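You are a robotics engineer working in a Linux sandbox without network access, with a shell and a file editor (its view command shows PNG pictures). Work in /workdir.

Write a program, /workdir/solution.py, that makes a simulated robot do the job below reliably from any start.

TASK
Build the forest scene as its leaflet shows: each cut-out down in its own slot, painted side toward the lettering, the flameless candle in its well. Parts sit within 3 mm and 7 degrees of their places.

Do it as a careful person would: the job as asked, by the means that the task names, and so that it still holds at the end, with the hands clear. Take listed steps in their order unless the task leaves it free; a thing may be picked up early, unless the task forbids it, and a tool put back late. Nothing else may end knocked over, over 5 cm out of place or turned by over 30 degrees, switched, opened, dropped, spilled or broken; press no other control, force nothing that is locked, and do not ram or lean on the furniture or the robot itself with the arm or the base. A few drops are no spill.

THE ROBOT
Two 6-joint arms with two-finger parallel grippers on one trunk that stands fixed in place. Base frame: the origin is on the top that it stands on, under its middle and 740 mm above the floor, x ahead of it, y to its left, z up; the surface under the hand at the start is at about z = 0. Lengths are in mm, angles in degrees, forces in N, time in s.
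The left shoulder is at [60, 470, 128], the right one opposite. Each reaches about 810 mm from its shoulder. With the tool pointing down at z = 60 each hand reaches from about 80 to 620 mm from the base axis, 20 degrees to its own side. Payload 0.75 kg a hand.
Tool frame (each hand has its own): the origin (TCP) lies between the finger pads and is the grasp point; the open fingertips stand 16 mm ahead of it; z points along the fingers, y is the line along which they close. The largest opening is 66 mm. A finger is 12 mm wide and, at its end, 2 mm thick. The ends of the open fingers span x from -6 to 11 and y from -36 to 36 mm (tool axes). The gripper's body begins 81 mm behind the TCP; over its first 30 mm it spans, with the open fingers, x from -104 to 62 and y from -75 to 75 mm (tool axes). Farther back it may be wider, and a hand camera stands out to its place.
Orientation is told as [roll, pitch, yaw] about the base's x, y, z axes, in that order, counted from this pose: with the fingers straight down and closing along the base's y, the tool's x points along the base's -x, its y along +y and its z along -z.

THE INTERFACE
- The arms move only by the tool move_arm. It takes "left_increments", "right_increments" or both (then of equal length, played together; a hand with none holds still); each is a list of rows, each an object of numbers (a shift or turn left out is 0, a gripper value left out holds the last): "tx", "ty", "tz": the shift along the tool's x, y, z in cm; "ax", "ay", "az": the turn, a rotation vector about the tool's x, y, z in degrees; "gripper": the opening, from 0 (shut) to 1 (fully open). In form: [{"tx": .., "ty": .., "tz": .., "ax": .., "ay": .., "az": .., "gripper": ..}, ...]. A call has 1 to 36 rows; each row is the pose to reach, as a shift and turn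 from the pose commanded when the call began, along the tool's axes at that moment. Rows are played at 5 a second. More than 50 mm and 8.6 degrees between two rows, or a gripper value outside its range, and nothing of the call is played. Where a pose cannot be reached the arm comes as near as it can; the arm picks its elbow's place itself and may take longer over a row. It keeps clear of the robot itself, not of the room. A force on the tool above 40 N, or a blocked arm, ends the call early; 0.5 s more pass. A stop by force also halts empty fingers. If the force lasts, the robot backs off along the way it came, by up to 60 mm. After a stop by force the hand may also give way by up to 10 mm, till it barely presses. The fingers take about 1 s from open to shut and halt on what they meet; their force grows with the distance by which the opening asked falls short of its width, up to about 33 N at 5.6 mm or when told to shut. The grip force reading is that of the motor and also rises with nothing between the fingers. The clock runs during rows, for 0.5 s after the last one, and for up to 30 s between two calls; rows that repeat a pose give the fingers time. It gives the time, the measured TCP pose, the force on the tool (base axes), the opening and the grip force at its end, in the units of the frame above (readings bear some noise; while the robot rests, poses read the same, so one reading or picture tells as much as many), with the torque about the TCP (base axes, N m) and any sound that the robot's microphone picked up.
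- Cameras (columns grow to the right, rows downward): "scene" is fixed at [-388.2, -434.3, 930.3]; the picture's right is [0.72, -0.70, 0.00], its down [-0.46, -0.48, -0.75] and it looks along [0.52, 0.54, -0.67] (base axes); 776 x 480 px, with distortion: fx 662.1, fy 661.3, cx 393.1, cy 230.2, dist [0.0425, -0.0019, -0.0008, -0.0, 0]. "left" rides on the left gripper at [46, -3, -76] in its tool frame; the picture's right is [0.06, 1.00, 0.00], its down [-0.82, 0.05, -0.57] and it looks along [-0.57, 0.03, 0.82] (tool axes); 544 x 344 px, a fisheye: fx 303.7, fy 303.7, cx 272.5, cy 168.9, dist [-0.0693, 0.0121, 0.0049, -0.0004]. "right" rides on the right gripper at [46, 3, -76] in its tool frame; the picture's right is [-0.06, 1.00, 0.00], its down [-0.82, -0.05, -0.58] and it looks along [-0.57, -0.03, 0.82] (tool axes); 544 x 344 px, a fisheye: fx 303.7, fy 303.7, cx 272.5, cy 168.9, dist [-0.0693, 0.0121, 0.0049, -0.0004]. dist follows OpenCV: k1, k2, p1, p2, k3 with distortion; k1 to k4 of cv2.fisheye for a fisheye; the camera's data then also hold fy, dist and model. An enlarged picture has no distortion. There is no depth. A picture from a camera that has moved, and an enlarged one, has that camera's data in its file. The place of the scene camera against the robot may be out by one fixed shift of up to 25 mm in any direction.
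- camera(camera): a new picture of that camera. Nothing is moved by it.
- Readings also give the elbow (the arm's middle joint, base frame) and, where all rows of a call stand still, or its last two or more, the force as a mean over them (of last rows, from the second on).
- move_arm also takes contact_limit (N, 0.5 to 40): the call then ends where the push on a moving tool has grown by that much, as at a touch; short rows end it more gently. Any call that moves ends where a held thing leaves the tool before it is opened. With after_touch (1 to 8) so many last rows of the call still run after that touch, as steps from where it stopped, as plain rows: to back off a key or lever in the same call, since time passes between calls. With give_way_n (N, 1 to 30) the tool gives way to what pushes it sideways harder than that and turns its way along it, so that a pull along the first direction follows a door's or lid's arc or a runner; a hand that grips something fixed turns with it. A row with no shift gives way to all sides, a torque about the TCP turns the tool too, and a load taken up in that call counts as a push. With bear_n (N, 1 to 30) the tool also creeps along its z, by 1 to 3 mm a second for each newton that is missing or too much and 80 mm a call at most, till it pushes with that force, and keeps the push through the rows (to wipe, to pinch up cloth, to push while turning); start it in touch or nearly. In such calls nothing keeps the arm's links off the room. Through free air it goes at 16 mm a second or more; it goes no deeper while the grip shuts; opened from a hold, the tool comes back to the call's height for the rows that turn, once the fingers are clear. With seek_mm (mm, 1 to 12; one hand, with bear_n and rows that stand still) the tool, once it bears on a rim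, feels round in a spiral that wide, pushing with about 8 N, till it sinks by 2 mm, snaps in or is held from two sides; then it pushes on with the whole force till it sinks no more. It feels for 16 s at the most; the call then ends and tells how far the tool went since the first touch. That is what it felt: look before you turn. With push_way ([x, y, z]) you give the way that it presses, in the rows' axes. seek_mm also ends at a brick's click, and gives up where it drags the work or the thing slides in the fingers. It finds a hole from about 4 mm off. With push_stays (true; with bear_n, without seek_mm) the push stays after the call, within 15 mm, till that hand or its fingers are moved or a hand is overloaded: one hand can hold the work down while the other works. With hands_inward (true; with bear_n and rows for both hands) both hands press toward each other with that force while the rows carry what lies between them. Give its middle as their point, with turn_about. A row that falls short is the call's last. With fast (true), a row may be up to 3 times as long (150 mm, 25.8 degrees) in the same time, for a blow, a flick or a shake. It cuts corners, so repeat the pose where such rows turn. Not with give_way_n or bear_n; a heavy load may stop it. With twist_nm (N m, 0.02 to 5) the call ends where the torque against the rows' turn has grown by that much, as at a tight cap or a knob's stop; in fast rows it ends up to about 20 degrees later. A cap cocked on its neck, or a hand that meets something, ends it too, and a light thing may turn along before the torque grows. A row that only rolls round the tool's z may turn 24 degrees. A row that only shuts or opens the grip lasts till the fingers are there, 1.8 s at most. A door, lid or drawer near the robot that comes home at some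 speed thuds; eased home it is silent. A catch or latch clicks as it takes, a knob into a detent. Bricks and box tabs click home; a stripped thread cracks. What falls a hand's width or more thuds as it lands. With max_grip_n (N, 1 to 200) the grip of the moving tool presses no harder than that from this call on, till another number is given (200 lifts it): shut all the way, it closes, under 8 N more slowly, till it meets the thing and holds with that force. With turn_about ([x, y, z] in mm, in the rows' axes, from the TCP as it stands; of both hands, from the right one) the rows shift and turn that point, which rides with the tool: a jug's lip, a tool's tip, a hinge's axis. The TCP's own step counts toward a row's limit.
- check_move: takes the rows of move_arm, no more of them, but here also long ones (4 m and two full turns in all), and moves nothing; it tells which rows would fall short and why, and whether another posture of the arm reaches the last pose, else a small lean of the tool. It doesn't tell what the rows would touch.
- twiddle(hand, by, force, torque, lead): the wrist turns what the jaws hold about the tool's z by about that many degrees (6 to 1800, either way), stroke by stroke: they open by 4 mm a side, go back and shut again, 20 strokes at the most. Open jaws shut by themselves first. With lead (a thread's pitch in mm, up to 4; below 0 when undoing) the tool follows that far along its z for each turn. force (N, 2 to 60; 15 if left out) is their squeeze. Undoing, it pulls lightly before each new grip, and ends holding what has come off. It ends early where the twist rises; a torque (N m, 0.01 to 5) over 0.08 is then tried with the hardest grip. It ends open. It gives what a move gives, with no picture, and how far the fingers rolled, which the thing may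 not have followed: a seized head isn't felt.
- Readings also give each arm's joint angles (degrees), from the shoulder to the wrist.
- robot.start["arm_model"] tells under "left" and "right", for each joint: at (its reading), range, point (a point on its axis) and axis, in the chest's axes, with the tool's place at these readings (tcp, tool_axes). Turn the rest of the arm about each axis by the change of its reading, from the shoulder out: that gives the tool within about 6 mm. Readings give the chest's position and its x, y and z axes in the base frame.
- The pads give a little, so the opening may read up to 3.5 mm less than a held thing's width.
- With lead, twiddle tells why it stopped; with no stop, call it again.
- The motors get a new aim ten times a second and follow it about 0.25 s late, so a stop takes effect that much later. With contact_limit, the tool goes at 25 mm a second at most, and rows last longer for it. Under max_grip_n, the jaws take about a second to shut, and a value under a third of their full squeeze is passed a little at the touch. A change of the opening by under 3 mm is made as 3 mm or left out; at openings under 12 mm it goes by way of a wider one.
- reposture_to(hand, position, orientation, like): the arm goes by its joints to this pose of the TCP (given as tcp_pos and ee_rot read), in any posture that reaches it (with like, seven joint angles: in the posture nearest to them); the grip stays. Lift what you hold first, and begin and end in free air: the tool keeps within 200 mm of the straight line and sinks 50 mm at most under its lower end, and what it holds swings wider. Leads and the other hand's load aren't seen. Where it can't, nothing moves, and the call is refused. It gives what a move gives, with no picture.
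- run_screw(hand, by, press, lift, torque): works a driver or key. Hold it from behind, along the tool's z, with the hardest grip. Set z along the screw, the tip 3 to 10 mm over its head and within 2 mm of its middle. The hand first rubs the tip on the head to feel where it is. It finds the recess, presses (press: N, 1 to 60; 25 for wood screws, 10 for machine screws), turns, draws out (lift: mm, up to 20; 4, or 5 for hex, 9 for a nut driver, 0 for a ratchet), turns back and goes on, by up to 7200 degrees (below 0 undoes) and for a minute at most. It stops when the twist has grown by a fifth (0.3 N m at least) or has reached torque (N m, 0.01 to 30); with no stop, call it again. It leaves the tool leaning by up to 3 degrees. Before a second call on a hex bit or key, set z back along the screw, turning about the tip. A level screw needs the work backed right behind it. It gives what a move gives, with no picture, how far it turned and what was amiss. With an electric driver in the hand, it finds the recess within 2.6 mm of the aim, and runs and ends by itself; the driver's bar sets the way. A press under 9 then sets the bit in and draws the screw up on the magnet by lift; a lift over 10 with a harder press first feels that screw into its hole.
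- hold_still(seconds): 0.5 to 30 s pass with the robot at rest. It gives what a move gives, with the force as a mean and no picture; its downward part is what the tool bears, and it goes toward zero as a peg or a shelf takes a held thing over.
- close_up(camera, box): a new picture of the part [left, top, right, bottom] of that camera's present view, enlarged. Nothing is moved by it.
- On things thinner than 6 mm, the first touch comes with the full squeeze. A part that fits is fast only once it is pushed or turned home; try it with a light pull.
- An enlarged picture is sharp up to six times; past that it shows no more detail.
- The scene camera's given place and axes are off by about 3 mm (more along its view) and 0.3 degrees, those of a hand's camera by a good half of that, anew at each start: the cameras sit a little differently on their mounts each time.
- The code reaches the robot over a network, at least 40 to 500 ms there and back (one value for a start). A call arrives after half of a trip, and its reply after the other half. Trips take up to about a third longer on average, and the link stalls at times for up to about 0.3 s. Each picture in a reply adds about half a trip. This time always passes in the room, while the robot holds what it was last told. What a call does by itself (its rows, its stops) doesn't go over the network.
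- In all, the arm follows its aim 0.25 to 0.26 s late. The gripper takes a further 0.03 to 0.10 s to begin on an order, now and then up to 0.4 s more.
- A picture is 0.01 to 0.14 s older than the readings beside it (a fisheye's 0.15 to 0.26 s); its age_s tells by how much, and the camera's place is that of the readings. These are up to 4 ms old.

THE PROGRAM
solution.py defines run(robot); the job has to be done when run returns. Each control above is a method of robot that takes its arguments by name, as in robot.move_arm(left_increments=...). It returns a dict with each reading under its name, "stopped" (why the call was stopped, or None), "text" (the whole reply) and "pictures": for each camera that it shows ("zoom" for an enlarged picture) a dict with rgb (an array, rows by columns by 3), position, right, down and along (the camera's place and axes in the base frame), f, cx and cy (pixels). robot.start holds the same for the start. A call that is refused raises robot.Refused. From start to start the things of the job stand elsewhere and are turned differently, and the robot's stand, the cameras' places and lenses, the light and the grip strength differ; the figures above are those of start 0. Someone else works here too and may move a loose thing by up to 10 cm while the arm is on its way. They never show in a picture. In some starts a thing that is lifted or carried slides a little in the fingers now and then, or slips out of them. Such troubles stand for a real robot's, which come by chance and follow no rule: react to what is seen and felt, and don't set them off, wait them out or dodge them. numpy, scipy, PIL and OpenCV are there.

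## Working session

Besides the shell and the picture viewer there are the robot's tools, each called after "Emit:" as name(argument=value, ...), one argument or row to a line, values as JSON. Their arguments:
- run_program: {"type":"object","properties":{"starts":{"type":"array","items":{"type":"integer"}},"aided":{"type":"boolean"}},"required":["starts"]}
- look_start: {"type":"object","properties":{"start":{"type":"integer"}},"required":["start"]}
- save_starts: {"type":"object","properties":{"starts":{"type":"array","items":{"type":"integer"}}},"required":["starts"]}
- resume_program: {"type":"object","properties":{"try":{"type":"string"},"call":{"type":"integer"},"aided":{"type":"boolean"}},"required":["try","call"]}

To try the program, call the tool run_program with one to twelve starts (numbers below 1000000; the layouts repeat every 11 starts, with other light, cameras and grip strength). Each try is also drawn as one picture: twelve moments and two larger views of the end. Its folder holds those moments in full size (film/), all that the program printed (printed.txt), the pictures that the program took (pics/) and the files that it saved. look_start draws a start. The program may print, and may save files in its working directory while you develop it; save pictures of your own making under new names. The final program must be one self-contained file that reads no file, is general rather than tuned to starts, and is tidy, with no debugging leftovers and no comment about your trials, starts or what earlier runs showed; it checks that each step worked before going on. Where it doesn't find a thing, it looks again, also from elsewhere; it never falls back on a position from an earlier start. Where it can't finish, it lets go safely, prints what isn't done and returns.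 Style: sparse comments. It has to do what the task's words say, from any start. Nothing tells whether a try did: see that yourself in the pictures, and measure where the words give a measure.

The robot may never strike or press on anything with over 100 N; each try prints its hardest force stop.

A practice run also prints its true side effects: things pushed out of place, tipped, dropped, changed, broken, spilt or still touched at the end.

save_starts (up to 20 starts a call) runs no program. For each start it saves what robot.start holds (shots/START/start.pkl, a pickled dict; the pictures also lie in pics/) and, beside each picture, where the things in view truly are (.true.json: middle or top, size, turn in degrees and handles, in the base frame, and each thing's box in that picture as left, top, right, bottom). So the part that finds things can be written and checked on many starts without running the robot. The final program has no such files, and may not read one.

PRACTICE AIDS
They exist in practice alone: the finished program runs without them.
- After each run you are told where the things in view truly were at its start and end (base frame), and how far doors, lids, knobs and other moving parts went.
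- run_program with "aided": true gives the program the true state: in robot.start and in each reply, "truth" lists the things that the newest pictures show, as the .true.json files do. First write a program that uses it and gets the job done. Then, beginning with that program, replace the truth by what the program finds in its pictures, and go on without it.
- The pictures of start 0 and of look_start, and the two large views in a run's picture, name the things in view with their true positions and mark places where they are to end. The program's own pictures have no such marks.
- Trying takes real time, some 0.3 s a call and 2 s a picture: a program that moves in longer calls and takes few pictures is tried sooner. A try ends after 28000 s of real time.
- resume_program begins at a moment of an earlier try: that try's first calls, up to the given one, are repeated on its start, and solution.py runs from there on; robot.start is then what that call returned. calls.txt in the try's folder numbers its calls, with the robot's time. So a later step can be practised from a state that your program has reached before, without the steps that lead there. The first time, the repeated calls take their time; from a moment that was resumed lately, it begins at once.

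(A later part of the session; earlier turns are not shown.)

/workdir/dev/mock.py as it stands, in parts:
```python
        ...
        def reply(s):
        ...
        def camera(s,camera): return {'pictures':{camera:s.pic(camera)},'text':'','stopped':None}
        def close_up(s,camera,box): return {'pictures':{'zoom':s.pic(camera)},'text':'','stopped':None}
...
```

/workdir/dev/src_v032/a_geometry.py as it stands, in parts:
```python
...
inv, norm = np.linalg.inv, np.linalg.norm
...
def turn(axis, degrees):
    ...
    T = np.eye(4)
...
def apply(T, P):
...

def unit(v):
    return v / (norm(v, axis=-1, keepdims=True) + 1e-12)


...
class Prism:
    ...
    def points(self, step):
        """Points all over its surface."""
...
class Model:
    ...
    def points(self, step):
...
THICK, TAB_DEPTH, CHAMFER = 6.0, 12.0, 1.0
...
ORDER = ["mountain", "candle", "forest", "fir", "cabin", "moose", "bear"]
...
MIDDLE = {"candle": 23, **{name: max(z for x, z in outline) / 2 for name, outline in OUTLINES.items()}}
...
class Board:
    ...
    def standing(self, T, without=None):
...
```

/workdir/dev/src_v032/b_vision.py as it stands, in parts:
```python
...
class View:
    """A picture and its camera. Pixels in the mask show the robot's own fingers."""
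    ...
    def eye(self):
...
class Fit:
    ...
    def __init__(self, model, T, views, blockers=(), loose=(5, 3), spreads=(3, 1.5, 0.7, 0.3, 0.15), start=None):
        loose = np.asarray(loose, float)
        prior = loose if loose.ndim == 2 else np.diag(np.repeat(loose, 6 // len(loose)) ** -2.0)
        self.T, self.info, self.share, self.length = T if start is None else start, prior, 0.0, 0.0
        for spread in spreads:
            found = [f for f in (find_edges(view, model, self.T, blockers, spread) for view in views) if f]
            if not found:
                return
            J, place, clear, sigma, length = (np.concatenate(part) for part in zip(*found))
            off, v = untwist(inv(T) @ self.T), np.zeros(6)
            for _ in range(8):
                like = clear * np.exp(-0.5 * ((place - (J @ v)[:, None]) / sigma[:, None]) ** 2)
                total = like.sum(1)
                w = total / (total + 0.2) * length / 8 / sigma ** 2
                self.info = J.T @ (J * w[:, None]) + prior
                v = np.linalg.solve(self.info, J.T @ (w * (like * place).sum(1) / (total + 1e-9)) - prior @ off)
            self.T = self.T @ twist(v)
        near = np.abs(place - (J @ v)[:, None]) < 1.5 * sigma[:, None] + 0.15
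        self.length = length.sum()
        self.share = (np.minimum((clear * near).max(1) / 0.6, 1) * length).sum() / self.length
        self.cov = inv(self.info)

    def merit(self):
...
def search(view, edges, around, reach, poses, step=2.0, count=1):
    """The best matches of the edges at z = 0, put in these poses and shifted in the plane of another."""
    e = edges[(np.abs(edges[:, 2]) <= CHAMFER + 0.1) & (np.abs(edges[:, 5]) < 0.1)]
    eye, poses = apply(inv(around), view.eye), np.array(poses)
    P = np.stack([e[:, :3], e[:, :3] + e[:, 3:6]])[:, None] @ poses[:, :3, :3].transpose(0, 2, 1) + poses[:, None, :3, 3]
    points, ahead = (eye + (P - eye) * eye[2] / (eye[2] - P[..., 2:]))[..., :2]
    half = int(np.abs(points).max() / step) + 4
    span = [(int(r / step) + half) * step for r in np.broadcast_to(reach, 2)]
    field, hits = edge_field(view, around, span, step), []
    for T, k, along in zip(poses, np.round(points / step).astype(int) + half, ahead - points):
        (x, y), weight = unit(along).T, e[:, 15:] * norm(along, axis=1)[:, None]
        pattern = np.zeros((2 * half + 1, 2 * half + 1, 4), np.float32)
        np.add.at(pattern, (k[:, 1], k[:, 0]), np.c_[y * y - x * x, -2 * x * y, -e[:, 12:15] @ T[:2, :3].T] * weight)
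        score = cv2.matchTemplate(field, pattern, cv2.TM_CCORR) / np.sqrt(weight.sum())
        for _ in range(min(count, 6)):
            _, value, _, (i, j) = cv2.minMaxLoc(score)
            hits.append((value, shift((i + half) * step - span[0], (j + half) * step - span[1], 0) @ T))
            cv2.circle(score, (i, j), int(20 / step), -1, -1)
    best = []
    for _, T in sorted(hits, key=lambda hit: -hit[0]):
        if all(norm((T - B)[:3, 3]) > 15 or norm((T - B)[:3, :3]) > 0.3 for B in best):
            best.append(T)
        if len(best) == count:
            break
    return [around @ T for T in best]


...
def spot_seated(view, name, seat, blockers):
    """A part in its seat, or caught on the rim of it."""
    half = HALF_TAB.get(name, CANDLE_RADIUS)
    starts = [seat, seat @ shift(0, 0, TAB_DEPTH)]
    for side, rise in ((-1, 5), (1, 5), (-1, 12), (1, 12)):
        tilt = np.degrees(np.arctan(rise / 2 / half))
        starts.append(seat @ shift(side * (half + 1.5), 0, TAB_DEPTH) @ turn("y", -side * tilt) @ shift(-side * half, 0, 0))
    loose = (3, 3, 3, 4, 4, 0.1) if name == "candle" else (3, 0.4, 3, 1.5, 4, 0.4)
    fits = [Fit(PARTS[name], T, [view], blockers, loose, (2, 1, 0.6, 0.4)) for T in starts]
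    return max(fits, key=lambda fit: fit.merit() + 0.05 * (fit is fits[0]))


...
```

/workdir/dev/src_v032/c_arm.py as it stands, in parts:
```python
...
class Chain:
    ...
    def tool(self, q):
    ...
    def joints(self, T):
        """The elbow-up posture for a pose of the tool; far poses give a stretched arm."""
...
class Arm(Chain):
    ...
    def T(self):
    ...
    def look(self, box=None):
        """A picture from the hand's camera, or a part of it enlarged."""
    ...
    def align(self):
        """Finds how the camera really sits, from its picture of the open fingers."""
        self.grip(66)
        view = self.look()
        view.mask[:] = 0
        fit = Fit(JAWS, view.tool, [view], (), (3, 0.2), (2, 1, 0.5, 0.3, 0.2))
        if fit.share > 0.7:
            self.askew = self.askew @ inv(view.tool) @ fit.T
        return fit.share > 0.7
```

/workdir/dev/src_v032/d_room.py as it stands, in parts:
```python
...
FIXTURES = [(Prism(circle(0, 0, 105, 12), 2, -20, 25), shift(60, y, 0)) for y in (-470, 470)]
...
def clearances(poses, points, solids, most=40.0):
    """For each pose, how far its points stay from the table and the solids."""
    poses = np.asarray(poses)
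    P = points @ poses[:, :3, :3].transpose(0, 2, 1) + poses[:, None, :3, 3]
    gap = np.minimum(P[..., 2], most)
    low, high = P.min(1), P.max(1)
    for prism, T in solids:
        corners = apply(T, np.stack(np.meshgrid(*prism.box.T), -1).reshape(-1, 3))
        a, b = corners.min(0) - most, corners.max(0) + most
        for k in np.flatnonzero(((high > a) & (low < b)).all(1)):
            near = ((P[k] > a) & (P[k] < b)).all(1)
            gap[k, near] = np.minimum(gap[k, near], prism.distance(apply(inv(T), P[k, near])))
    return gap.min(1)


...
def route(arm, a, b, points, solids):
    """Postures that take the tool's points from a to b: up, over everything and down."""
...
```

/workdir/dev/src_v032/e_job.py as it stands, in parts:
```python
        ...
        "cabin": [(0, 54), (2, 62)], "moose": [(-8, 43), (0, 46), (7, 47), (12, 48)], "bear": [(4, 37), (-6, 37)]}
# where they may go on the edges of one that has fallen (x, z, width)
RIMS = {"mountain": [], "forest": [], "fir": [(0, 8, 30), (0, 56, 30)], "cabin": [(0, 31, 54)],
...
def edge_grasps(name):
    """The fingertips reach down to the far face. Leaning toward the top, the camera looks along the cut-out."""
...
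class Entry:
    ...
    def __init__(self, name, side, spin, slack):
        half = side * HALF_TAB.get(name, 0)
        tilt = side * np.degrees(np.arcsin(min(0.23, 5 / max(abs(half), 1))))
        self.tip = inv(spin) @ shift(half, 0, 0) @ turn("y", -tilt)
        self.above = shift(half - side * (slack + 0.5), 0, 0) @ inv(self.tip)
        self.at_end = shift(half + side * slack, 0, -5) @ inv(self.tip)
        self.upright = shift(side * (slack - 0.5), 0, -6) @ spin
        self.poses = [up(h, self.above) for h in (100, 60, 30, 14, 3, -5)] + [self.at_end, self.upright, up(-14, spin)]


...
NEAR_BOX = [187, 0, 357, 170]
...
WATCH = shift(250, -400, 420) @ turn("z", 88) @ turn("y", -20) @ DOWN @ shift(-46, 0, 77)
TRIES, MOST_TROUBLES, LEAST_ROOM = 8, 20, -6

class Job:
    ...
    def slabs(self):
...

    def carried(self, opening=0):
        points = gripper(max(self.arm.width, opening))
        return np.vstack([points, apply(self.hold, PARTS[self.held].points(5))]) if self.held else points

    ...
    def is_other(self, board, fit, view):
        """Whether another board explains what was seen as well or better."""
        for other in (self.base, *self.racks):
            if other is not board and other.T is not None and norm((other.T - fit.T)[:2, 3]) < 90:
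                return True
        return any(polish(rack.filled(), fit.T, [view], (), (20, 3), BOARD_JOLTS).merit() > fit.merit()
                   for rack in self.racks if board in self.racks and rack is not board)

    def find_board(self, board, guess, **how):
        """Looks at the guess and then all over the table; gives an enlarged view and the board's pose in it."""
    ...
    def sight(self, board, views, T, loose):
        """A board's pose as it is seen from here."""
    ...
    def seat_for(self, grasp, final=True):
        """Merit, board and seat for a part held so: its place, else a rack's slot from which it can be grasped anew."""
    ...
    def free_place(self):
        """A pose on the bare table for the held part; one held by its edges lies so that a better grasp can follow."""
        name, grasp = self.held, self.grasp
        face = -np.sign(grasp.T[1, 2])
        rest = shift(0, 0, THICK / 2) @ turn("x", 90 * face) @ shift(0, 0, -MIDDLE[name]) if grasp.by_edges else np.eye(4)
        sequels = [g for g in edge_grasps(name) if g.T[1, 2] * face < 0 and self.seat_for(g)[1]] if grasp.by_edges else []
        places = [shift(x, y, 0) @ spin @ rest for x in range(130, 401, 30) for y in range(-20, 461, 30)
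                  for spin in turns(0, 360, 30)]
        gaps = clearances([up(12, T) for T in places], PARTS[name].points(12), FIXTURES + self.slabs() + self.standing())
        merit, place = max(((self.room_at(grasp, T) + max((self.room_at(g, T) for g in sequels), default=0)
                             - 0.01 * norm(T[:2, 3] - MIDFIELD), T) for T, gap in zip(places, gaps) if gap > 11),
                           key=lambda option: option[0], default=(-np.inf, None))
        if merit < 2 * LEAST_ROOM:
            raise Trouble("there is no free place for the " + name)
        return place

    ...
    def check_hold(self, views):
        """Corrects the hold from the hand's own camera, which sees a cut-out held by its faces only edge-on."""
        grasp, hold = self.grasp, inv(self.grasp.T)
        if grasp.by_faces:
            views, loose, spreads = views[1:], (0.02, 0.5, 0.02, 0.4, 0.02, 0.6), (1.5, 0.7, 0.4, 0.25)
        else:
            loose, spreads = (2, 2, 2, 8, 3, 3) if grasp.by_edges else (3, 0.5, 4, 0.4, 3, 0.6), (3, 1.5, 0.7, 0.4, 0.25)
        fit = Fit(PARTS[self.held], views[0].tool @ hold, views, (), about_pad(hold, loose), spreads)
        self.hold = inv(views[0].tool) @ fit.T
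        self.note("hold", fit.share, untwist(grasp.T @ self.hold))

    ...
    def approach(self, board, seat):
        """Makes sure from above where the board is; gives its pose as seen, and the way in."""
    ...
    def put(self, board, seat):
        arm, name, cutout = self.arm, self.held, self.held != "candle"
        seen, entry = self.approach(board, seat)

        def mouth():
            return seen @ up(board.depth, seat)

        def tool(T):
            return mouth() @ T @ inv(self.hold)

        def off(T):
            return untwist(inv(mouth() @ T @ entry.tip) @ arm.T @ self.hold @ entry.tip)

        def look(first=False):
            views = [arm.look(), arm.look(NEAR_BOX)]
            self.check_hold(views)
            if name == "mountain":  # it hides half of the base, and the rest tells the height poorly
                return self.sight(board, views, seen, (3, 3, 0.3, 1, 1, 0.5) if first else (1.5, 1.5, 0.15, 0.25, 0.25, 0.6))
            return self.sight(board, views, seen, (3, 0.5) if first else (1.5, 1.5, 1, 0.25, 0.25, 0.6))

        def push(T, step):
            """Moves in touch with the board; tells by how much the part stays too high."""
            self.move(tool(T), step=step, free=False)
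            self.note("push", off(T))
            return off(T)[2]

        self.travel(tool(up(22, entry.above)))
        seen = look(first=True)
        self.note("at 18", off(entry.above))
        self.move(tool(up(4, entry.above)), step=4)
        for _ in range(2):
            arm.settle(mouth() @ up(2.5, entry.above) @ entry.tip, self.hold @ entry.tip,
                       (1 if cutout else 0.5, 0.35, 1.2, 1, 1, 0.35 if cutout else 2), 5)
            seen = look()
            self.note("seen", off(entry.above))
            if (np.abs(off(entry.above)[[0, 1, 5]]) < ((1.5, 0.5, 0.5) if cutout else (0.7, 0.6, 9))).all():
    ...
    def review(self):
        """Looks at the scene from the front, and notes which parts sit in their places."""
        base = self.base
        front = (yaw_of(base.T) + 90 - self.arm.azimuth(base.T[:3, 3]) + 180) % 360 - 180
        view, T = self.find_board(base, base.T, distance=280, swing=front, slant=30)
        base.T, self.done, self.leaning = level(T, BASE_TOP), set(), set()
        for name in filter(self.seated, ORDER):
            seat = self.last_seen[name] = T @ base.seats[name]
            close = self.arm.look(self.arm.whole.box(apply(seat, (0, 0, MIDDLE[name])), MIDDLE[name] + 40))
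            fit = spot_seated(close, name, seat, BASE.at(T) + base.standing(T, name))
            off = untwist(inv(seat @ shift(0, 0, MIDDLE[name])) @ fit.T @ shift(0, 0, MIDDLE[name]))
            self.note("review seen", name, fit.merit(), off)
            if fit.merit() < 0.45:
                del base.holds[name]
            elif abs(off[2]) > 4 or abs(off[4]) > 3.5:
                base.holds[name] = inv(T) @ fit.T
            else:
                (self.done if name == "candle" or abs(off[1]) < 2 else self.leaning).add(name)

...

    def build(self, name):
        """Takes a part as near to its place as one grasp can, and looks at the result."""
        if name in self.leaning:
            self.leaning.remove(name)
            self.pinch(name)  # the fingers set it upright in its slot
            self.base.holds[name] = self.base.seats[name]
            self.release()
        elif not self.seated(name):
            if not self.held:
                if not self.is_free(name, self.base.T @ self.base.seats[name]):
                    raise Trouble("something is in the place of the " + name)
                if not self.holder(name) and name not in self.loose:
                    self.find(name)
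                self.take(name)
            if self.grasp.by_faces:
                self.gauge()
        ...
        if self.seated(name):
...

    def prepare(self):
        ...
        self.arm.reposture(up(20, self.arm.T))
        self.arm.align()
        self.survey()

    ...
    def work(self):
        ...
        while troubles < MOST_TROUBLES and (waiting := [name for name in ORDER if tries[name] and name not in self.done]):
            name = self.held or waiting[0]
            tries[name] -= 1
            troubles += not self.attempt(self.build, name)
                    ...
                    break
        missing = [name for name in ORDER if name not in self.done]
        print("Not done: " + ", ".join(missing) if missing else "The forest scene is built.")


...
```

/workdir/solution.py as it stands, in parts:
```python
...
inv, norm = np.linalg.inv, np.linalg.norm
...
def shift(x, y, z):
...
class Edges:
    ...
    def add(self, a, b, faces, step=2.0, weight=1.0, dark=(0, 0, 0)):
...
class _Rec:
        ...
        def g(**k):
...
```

```bash
cd /workdir && python3 - <<'E'
p='src/e_job.py'; s=open(p).read()
s=s.replace("self.upright = shift(side * (slack - 0.5), 0, -6) @ spin","self.upright = shift(side * (slack - 0.5), 0, -8) @ spin")
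s=s.replace("TRIES, MOST_TROUBLES, LEAST_ROOM = 8, 20, -6","TRIES, MOST_TROUBLES, LEAST_ROOM = 10, 20, -6")
s=s.replace("            name = self.held or waiting[0]\n","            name = self.held or min(waiting, key=lambda part: tries[part] < TRIES / 2)  # stubborn parts come last\n")
s=s.replace('''        self.arm.align()
''','''        self.arm.align()
''')
s=s.replace('''        """Whether another board explains what was seen as well or better."""''','''        """Whether another board stands there, or fits what was seen better."""''')
open(p,'w').write(s)
p='src/b_vision.py'; s=open(p).read()
s=s.replace("        self.cov = inv(self.info)\n","")
s=s.replace("self.T, self.info, self.share, self.length = T if start is None else start, prior, 0.0, 0.0","self.T, self.share, self.length = T if start is None else start, 0.0, 0.0")
s=s.replace("""                self.info = J.T @ (J * w[:, None]) + prior
                v = np.linalg.solve(self.info, J.T @ (w * (like * place).sum(1) / (total + 1e-9)) - prior @ off)""","""                pull = w * (like * place).sum(1) / (total + 1e-9)
                v = np.linalg.solve(J.T @ (J * w[:, None]) + prior, J.T @ pull - prior @ off)""")
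open(p,'w').write(s)
p='src/c_arm.py'; s=open(p).read()
s=s.replace("        return fit.share > 0.7\n","")
open(p,'w').write(s)
E
dev/build.sh final; awk 'length>120{print NR": "length": "$0}' solution.py; python3 - <<'E'
import ast,re,collections
s=open('/workdir/solution.py').read(); t=ast.parse(s)
names=set()
for n in ast.walk(t):
    if isinstance(n,(ast.FunctionDef,ast.ClassDef)): names.add(n.name)
    if isinstance(n,ast.Name) and isinstance(n.ctx,ast.Store): names.add(n.id)
    if isinstance(n,ast.Attribute) and isinstance(n.ctx,ast.Store): names.add(n.attr)
used={n.id for n in ast.walk(t) if isinstance(n,ast.Name) and isinstance(n.ctx,ast.Load)}|{n.attr for n in ast.walk(t) if isinstance(n,ast.Attribute) and isinstance(n.ctx,ast.Load)}
print('unused',sorted(names-used))
for f in ast.walk(t):
    if isinstance(f,ast.FunctionDef):
        u={n.id for n in ast.walk(f) if isinstance(n,ast.Name) and isinstance(n.ctx,ast.Load)}
        st={n.id for n in ast.walk(f) if isinstance(n,ast.Name) and isinstance(n.ctx,ast.Store)}|{a.arg for a in f.args.args}
        if st-u-{'_','self'}: print(f.name,st-u-{'_','self'})
E
```

```text
438: 121:     P = np.stack([e[:, :3], e[:, :3] + e[:, 3:6]])[:, None] @ poses[:, :3, :3].transpose(0, 2, 1) + poses[:, None, :3, 3]
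551: 124:         starts.append(seat @ shift(side * (half + 1.5), 0, TAB_DEPTH) @ turn("y", -side * tilt) @ shift(-side * half, 0, 0))
643: 123:         """The elbow's angle for a pose, or 0 where it is out of reach. A stretched arm feels forces that are not there."""
758: 130:         reply = self.robot.close_up(camera=self.side, box=[float(v) for v in box]) if box else self.robot.camera(camera=self.side)
856: 122:         drawn_in = [T for leg in (rising, sinking) for T in map(arm.tool, leg) if norm((T - arm.tool(leg[0]))[:2, 3]) > 3]
877: 121: PADS = {"mountain": [(0, 84), (0, 100)], "forest": [(-21, 72), (-21, 78), (-40, 54)], "fir": [(0, 68), (0, 74), (0, 80)],
974: 122: SWEEP = [shift(x, y, 0) for x, y in ((200, 170), (290, -20), (290, 380), (340, 170), (130, 330), (150, -60), (250, -200))]
1023: 121:         path = route(arm, arm.goal, arm.joints(T), self.carried(opening or 0), FIXTURES + self.slabs() + self.standing())
1217: 122:         rest = shift(0, 0, THICK / 2) @ turn("x", 90 * face) @ shift(0, 0, -MIDDLE[name]) if grasp.by_edges else np.eye(4)
1218: 122:         sequels = [g for g in edge_grasps(name) if g.T[1, 2] * face < 0 and self.seat_for(g)[1]] if grasp.by_edges else []
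1221: 121:         gaps = clearances([up(12, T) for T in places], PARTS[name].points(12), FIXTURES + self.slabs() + self.standing())
1302: 121:             loose, spreads = (2, 2, 2, 8, 3, 3) if grasp.by_edges else (3, 0.5, 4, 0.4, 3, 0.6), (3, 1.5, 0.7, 0.4, 0.25)
1338: 125:                 return self.sight(board, views, seen, (3, 3, 0.3, 1, 1, 0.5) if first else (1.5, 1.5, 0.15, 0.25, 0.25, 0.6))
1446: 122:         while troubles < MOST_TROUBLES and (waiting := [name for name in ORDER if tries[name] and name not in self.done]):
unused ['_', 'run']
review {'view'}
```

```bash
cd /workdir && python3 - <<'E'
def sub(p,pairs):
    s=open(p).read()
    for a,b in pairs:
        assert s.count(a)==1,(p,a)
        s=s.replace(a,b)
    open(p,'w').write(s)
sub('src/b_vision.py',[
('''    P = np.stack([e[:, :3], e[:, :3] + e[:, 3:6]])[:, None] @ poses[:, :3, :3].transpose(0, 2, 1) + poses[:, None, :3, 3]
''','''    P = apply_each(poses, np.stack([e[:, :3], e[:, :3] + e[:, 3:6]])[:, None])
'''),
('''    eye, poses = apply(inv(around), view.eye), np.array(poses)
''','''    eye = apply(inv(around), view.eye)
'''),
('''        tilt = np.degrees(np.arctan(rise / 2 / half))
        starts.append(seat @ shift(side * (half + 1.5), 0, TAB_DEPTH) @ turn("y", -side * tilt) @ shift(-side * half, 0, 0))
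''','''        tilt = turn("y", -side * np.degrees(np.arctan(rise / 2 / half)))
        starts.append(seat @ shift(side * (half + 1.5), 0, TAB_DEPTH) @ tilt @ shift(-side * half, 0, 0))
''')])
sub('src/a_geometry.py',[('''def unit(v):''','''def apply_each(poses, P):
    poses = np.asarray(poses)
    return P @ poses[:, :3, :3].transpose(0, 2, 1) + poses[:, None, :3, 3]


def unit(v):''')])
sub('src/c_arm.py',[
('''"""The elbow's angle for a pose, or 0 where it is out of reach. A stretched arm feels forces that are not there."""''','''"""The elbow's angle for a pose, or 0 where it is out of reach."""'''),
('''        reply = self.robot.close_up(camera=self.side, box=[float(v) for v in box]) if box else self.robot.camera(camera=self.side)
        view = View(reply["pictures"]["zoom" if box else self.side], self.T @ inv(self.tool(self.read) @ self.askew))
''','''        if box:
            picture = self.robot.close_up(camera=self.side, box=[float(v) for v in box])["pictures"]["zoom"]
        else:
            picture = self.robot.camera(camera=self.side)["pictures"][self.side]
        view = View(picture, self.T @ inv(self.tool(self.read) @ self.askew))
''')])
sub('src/d_room.py',[
('''    poses = np.asarray(poses)
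    P = points @ poses[:, :3, :3].transpose(0, 2, 1) + poses[:, None, :3, 3]
''','''    P = apply_each(poses, points)
'''),
('''        drawn_in = [T for leg in (rising, sinking) for T in map(arm.tool, leg) if norm((T - arm.tool(leg[0]))[:2, 3]) > 3]
''','''        drawn_in = [T for leg in (rising, sinking) for T in map(arm.tool, leg)
                    if norm((T - arm.tool(leg[0]))[:2, 3]) > 3]
''')])
sub('src/e_job.py',[
('''PADS = {"mountain": [(0, 84), (0, 100)], "forest": [(-21, 72), (-21, 78), (-40, 54)], "fir": [(0, 68), (0, 74), (0, 80)],
        "cabin": [(0, 54), (2, 62)], "moose": [(-8, 43), (0, 46), (7, 47), (12, 48)], "bear": [(4, 37), (-6, 37)]}
''','''PADS = {"mountain": [(0, 84), (0, 100)], "forest": [(-21, 72), (-21, 78), (-40, 54)],
        "fir": [(0, 68), (0, 74), (0, 80)], "cabin": [(0, 54), (2, 62)],
        "moose": [(-8, 43), (0, 46), (7, 47), (12, 48)], "bear": [(4, 37), (-6, 37)]}
'''),
('''# where they may go on the edges of one that has fallen (x, z, width)''','''# where they may go on the edges of one that has fallen (x, z, width); the two big ones are too wide'''),
('''SWEEP = [shift(x, y, 0) for x, y in ((200, 170), (290, -20), (290, 380), (340, 170), (130, 330), (150, -60), (250, -200))]
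''','''SWEEP = [shift(x, y, 0)
         for x, y in ((200, 170), (290, -20), (290, 380), (340, 170), (130, 330), (150, -60), (250, -200))]
'''),
('''        path = route(arm, arm.goal, arm.joints(T), self.carried(opening or 0), FIXTURES + self.slabs() + self.standing())
''','''        path = route(arm, arm.goal, arm.joints(T), self.carried(opening or 0), self.obstacles())
'''),
('''    def carried(self, opening=0):''','''    def obstacles(self):
        return FIXTURES + self.slabs() + self.standing()

    def carried(self, opening=0):'''),
('''        name, grasp = self.held, self.grasp
        face = -np.sign(grasp.T[1, 2])
        rest = shift(0, 0, THICK / 2) @ turn("x", 90 * face) @ shift(0, 0, -MIDDLE[name]) if grasp.by_edges else np.eye(4)
        sequels = [g for g in edge_grasps(name) if g.T[1, 2] * face < 0 and self.seat_for(g)[1]] if grasp.by_edges else []
''','''        name, grasp, rest, sequels = self.held, self.grasp, np.eye(4), []
        if grasp.by_edges:
            face = -np.sign(grasp.T[1, 2])
            rest = shift(0, 0, THICK / 2) @ turn("x", 90 * face) @ shift(0, 0, -MIDDLE[name])
            sequels = [g for g in edge_grasps(name) if g.T[1, 2] * face < 0 and self.seat_for(g)[1]]
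'''),
('''PARTS[name].points(12), FIXTURES + self.slabs() + self.standing())''','''PARTS[name].points(12), self.obstacles())'''),
('''        grasp, hold = self.grasp, inv(self.grasp.T)
        if grasp.by_faces:
            views, loose, spreads = views[1:], (0.02, 0.5, 0.02, 0.4, 0.02, 0.6), (1.5, 0.7, 0.4, 0.25)
        else:
            loose, spreads = (2, 2, 2, 8, 3, 3) if grasp.by_edges else (3, 0.5, 4, 0.4, 3, 0.6), (3, 1.5, 0.7, 0.4, 0.25)
''','''        grasp, hold, spreads = self.grasp, inv(self.grasp.T), (3, 1.5, 0.7, 0.4, 0.25)
        if grasp.by_faces:
            views, loose, spreads = views[1:], (0.02, 0.5, 0.02, 0.4, 0.02, 0.6), spreads[1:]
        else:
            loose = (2, 2, 2, 8, 3, 3) if grasp.by_edges else (3, 0.5, 4, 0.4, 3, 0.6)
'''),
('''        def look(first=False):
            views = [arm.look(), arm.look(NEAR_BOX)]
            self.check_hold(views)
            if name == "mountain":  # it hides half of the base, and the rest tells the height poorly
                return self.sight(board, views, seen, (3, 3, 0.3, 1, 1, 0.5) if first else (1.5, 1.5, 0.15, 0.25, 0.25, 0.6))
            return self.sight(board, views, seen, (3, 0.5) if first else (1.5, 1.5, 1, 0.25, 0.25, 0.6))
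''','''        def look(loose=fine):
            views = [arm.look(), arm.look(NEAR_BOX)]
            self.check_hold(views)
            return self.sight(board, views, seen, loose)
'''),
('''        seen, entry = self.approach(board, seat)

''','''        seen, entry = self.approach(board, seat)
        rough, fine = (3, 0.5), (1.5, 1.5, 1, 0.25, 0.25, 0.6)
        if name == "mountain":  # only one side of it shows the base, which tells the height poorly
            rough, fine = (3, 3, 0.3, 1, 1, 0.5), (1.5, 1.5, 0.15, 0.25, 0.25, 0.6)

'''),
('seen = look(first=True)','seen = look(rough)'),
('''        view, T = self.find_board(base, base.T, distance=280''','''        _, T = self.find_board(base, base.T, distance=280'''),
('''        while troubles < MOST_TROUBLES and (waiting := [name for name in ORDER if tries[name] and name not in self.done]):
''','''        while troubles < MOST_TROUBLES and (waiting := [name for name in self.missing() if tries[name]]):
'''),
('''        missing = [name for name in ORDER if name not in self.done]
        print("Not done: " + ", ".join(missing) if missing else "The forest scene is built.")''','''        print("Not done: " + ", ".join(self.missing()) if self.missing() else "The forest scene is built.")'''),
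('''    def build(self, name):''','''    def missing(self):
        return [name for name in ORDER if name not in self.done]

    def build(self, name):'''),
])
E
timeout 200 python3 dev/mock.py | grep -v built; timeout 200 python3 dev/mc_fall.py 5 4 | cut -c1-120; dev/build.sh final; awk 'length>120{print NR": "length": "$0}' solution.py; wc solution.py; grep -n -E 'note|dbg|DBG|open\(|pickle|truth' solution.py; grep -n '#' solution.py | grep -v -e '-----'
```

```text
(184, 160, -36) ok 7 135 474 9.6
(115, 198, 147) ok 7 125 404 9.9
(136, 209, -50) ok 7 131 454 9.8
(177, 212, -38) ok 7 133 469 9.4
5 0 moose    [239 390] z16 face  1 OK  pinch(E43) put-rack-rev pinch(F27) put-base cpu 3 ['']
5 1 bear     [198 352] z16 face  1 OK  pinch(E90) set_down pinch(E49) put-rack-rev pinch(F0) put-base cpu 7 ['']
5 2 moose    [308 245] z0 face  1 OK  pinch(E110) set_down pinch(E49) put-rack-rev pinch(F27) put-base cpu 7 ['']
5 3 cabin    [303 279] z16 face  1 OK  pinch(E37) put-rack-rev pinch(F18) put-base cpu 2 ['']
 1476  9447 71097 solution.py
1390:        """Looks at the scene from the front, and notes which parts sit in their places."""
188:        for y, weight in ((-THICK / 2 - 0.15, 0.4), (THICK / 2, 1)):  # the paint blurs the front edge
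601:# the open fingers as their own camera sees them, and either finger on a cut-out as it is seen from outside
788:# a finger's cross-sections: z, from x, to x, thickness
795:# the arms' feet, the camera pole and the row of leaflets
884:# where the finger pads may go on a cut-out's faces (x, z), the best place first
888:# where they may go on the edges of one that has fallen (x, z, width); the two big ones are too wide
1002:    # ---- moving
1061:    # ---- finding
1176:    # ---- choosing
1243:    # ---- picking
1320:    # ---- placing
1339:        if name == "mountain":  # only one side of it shows the base, which tells the height poorly
1407:    # ---- the whole
1419:            self.pinch(name)  # the fingers set it upright in its slot
1465:            name = self.held or min(waiting, key=lambda part: tries[part] < TRIES / 2)  # stubborn parts come last
```

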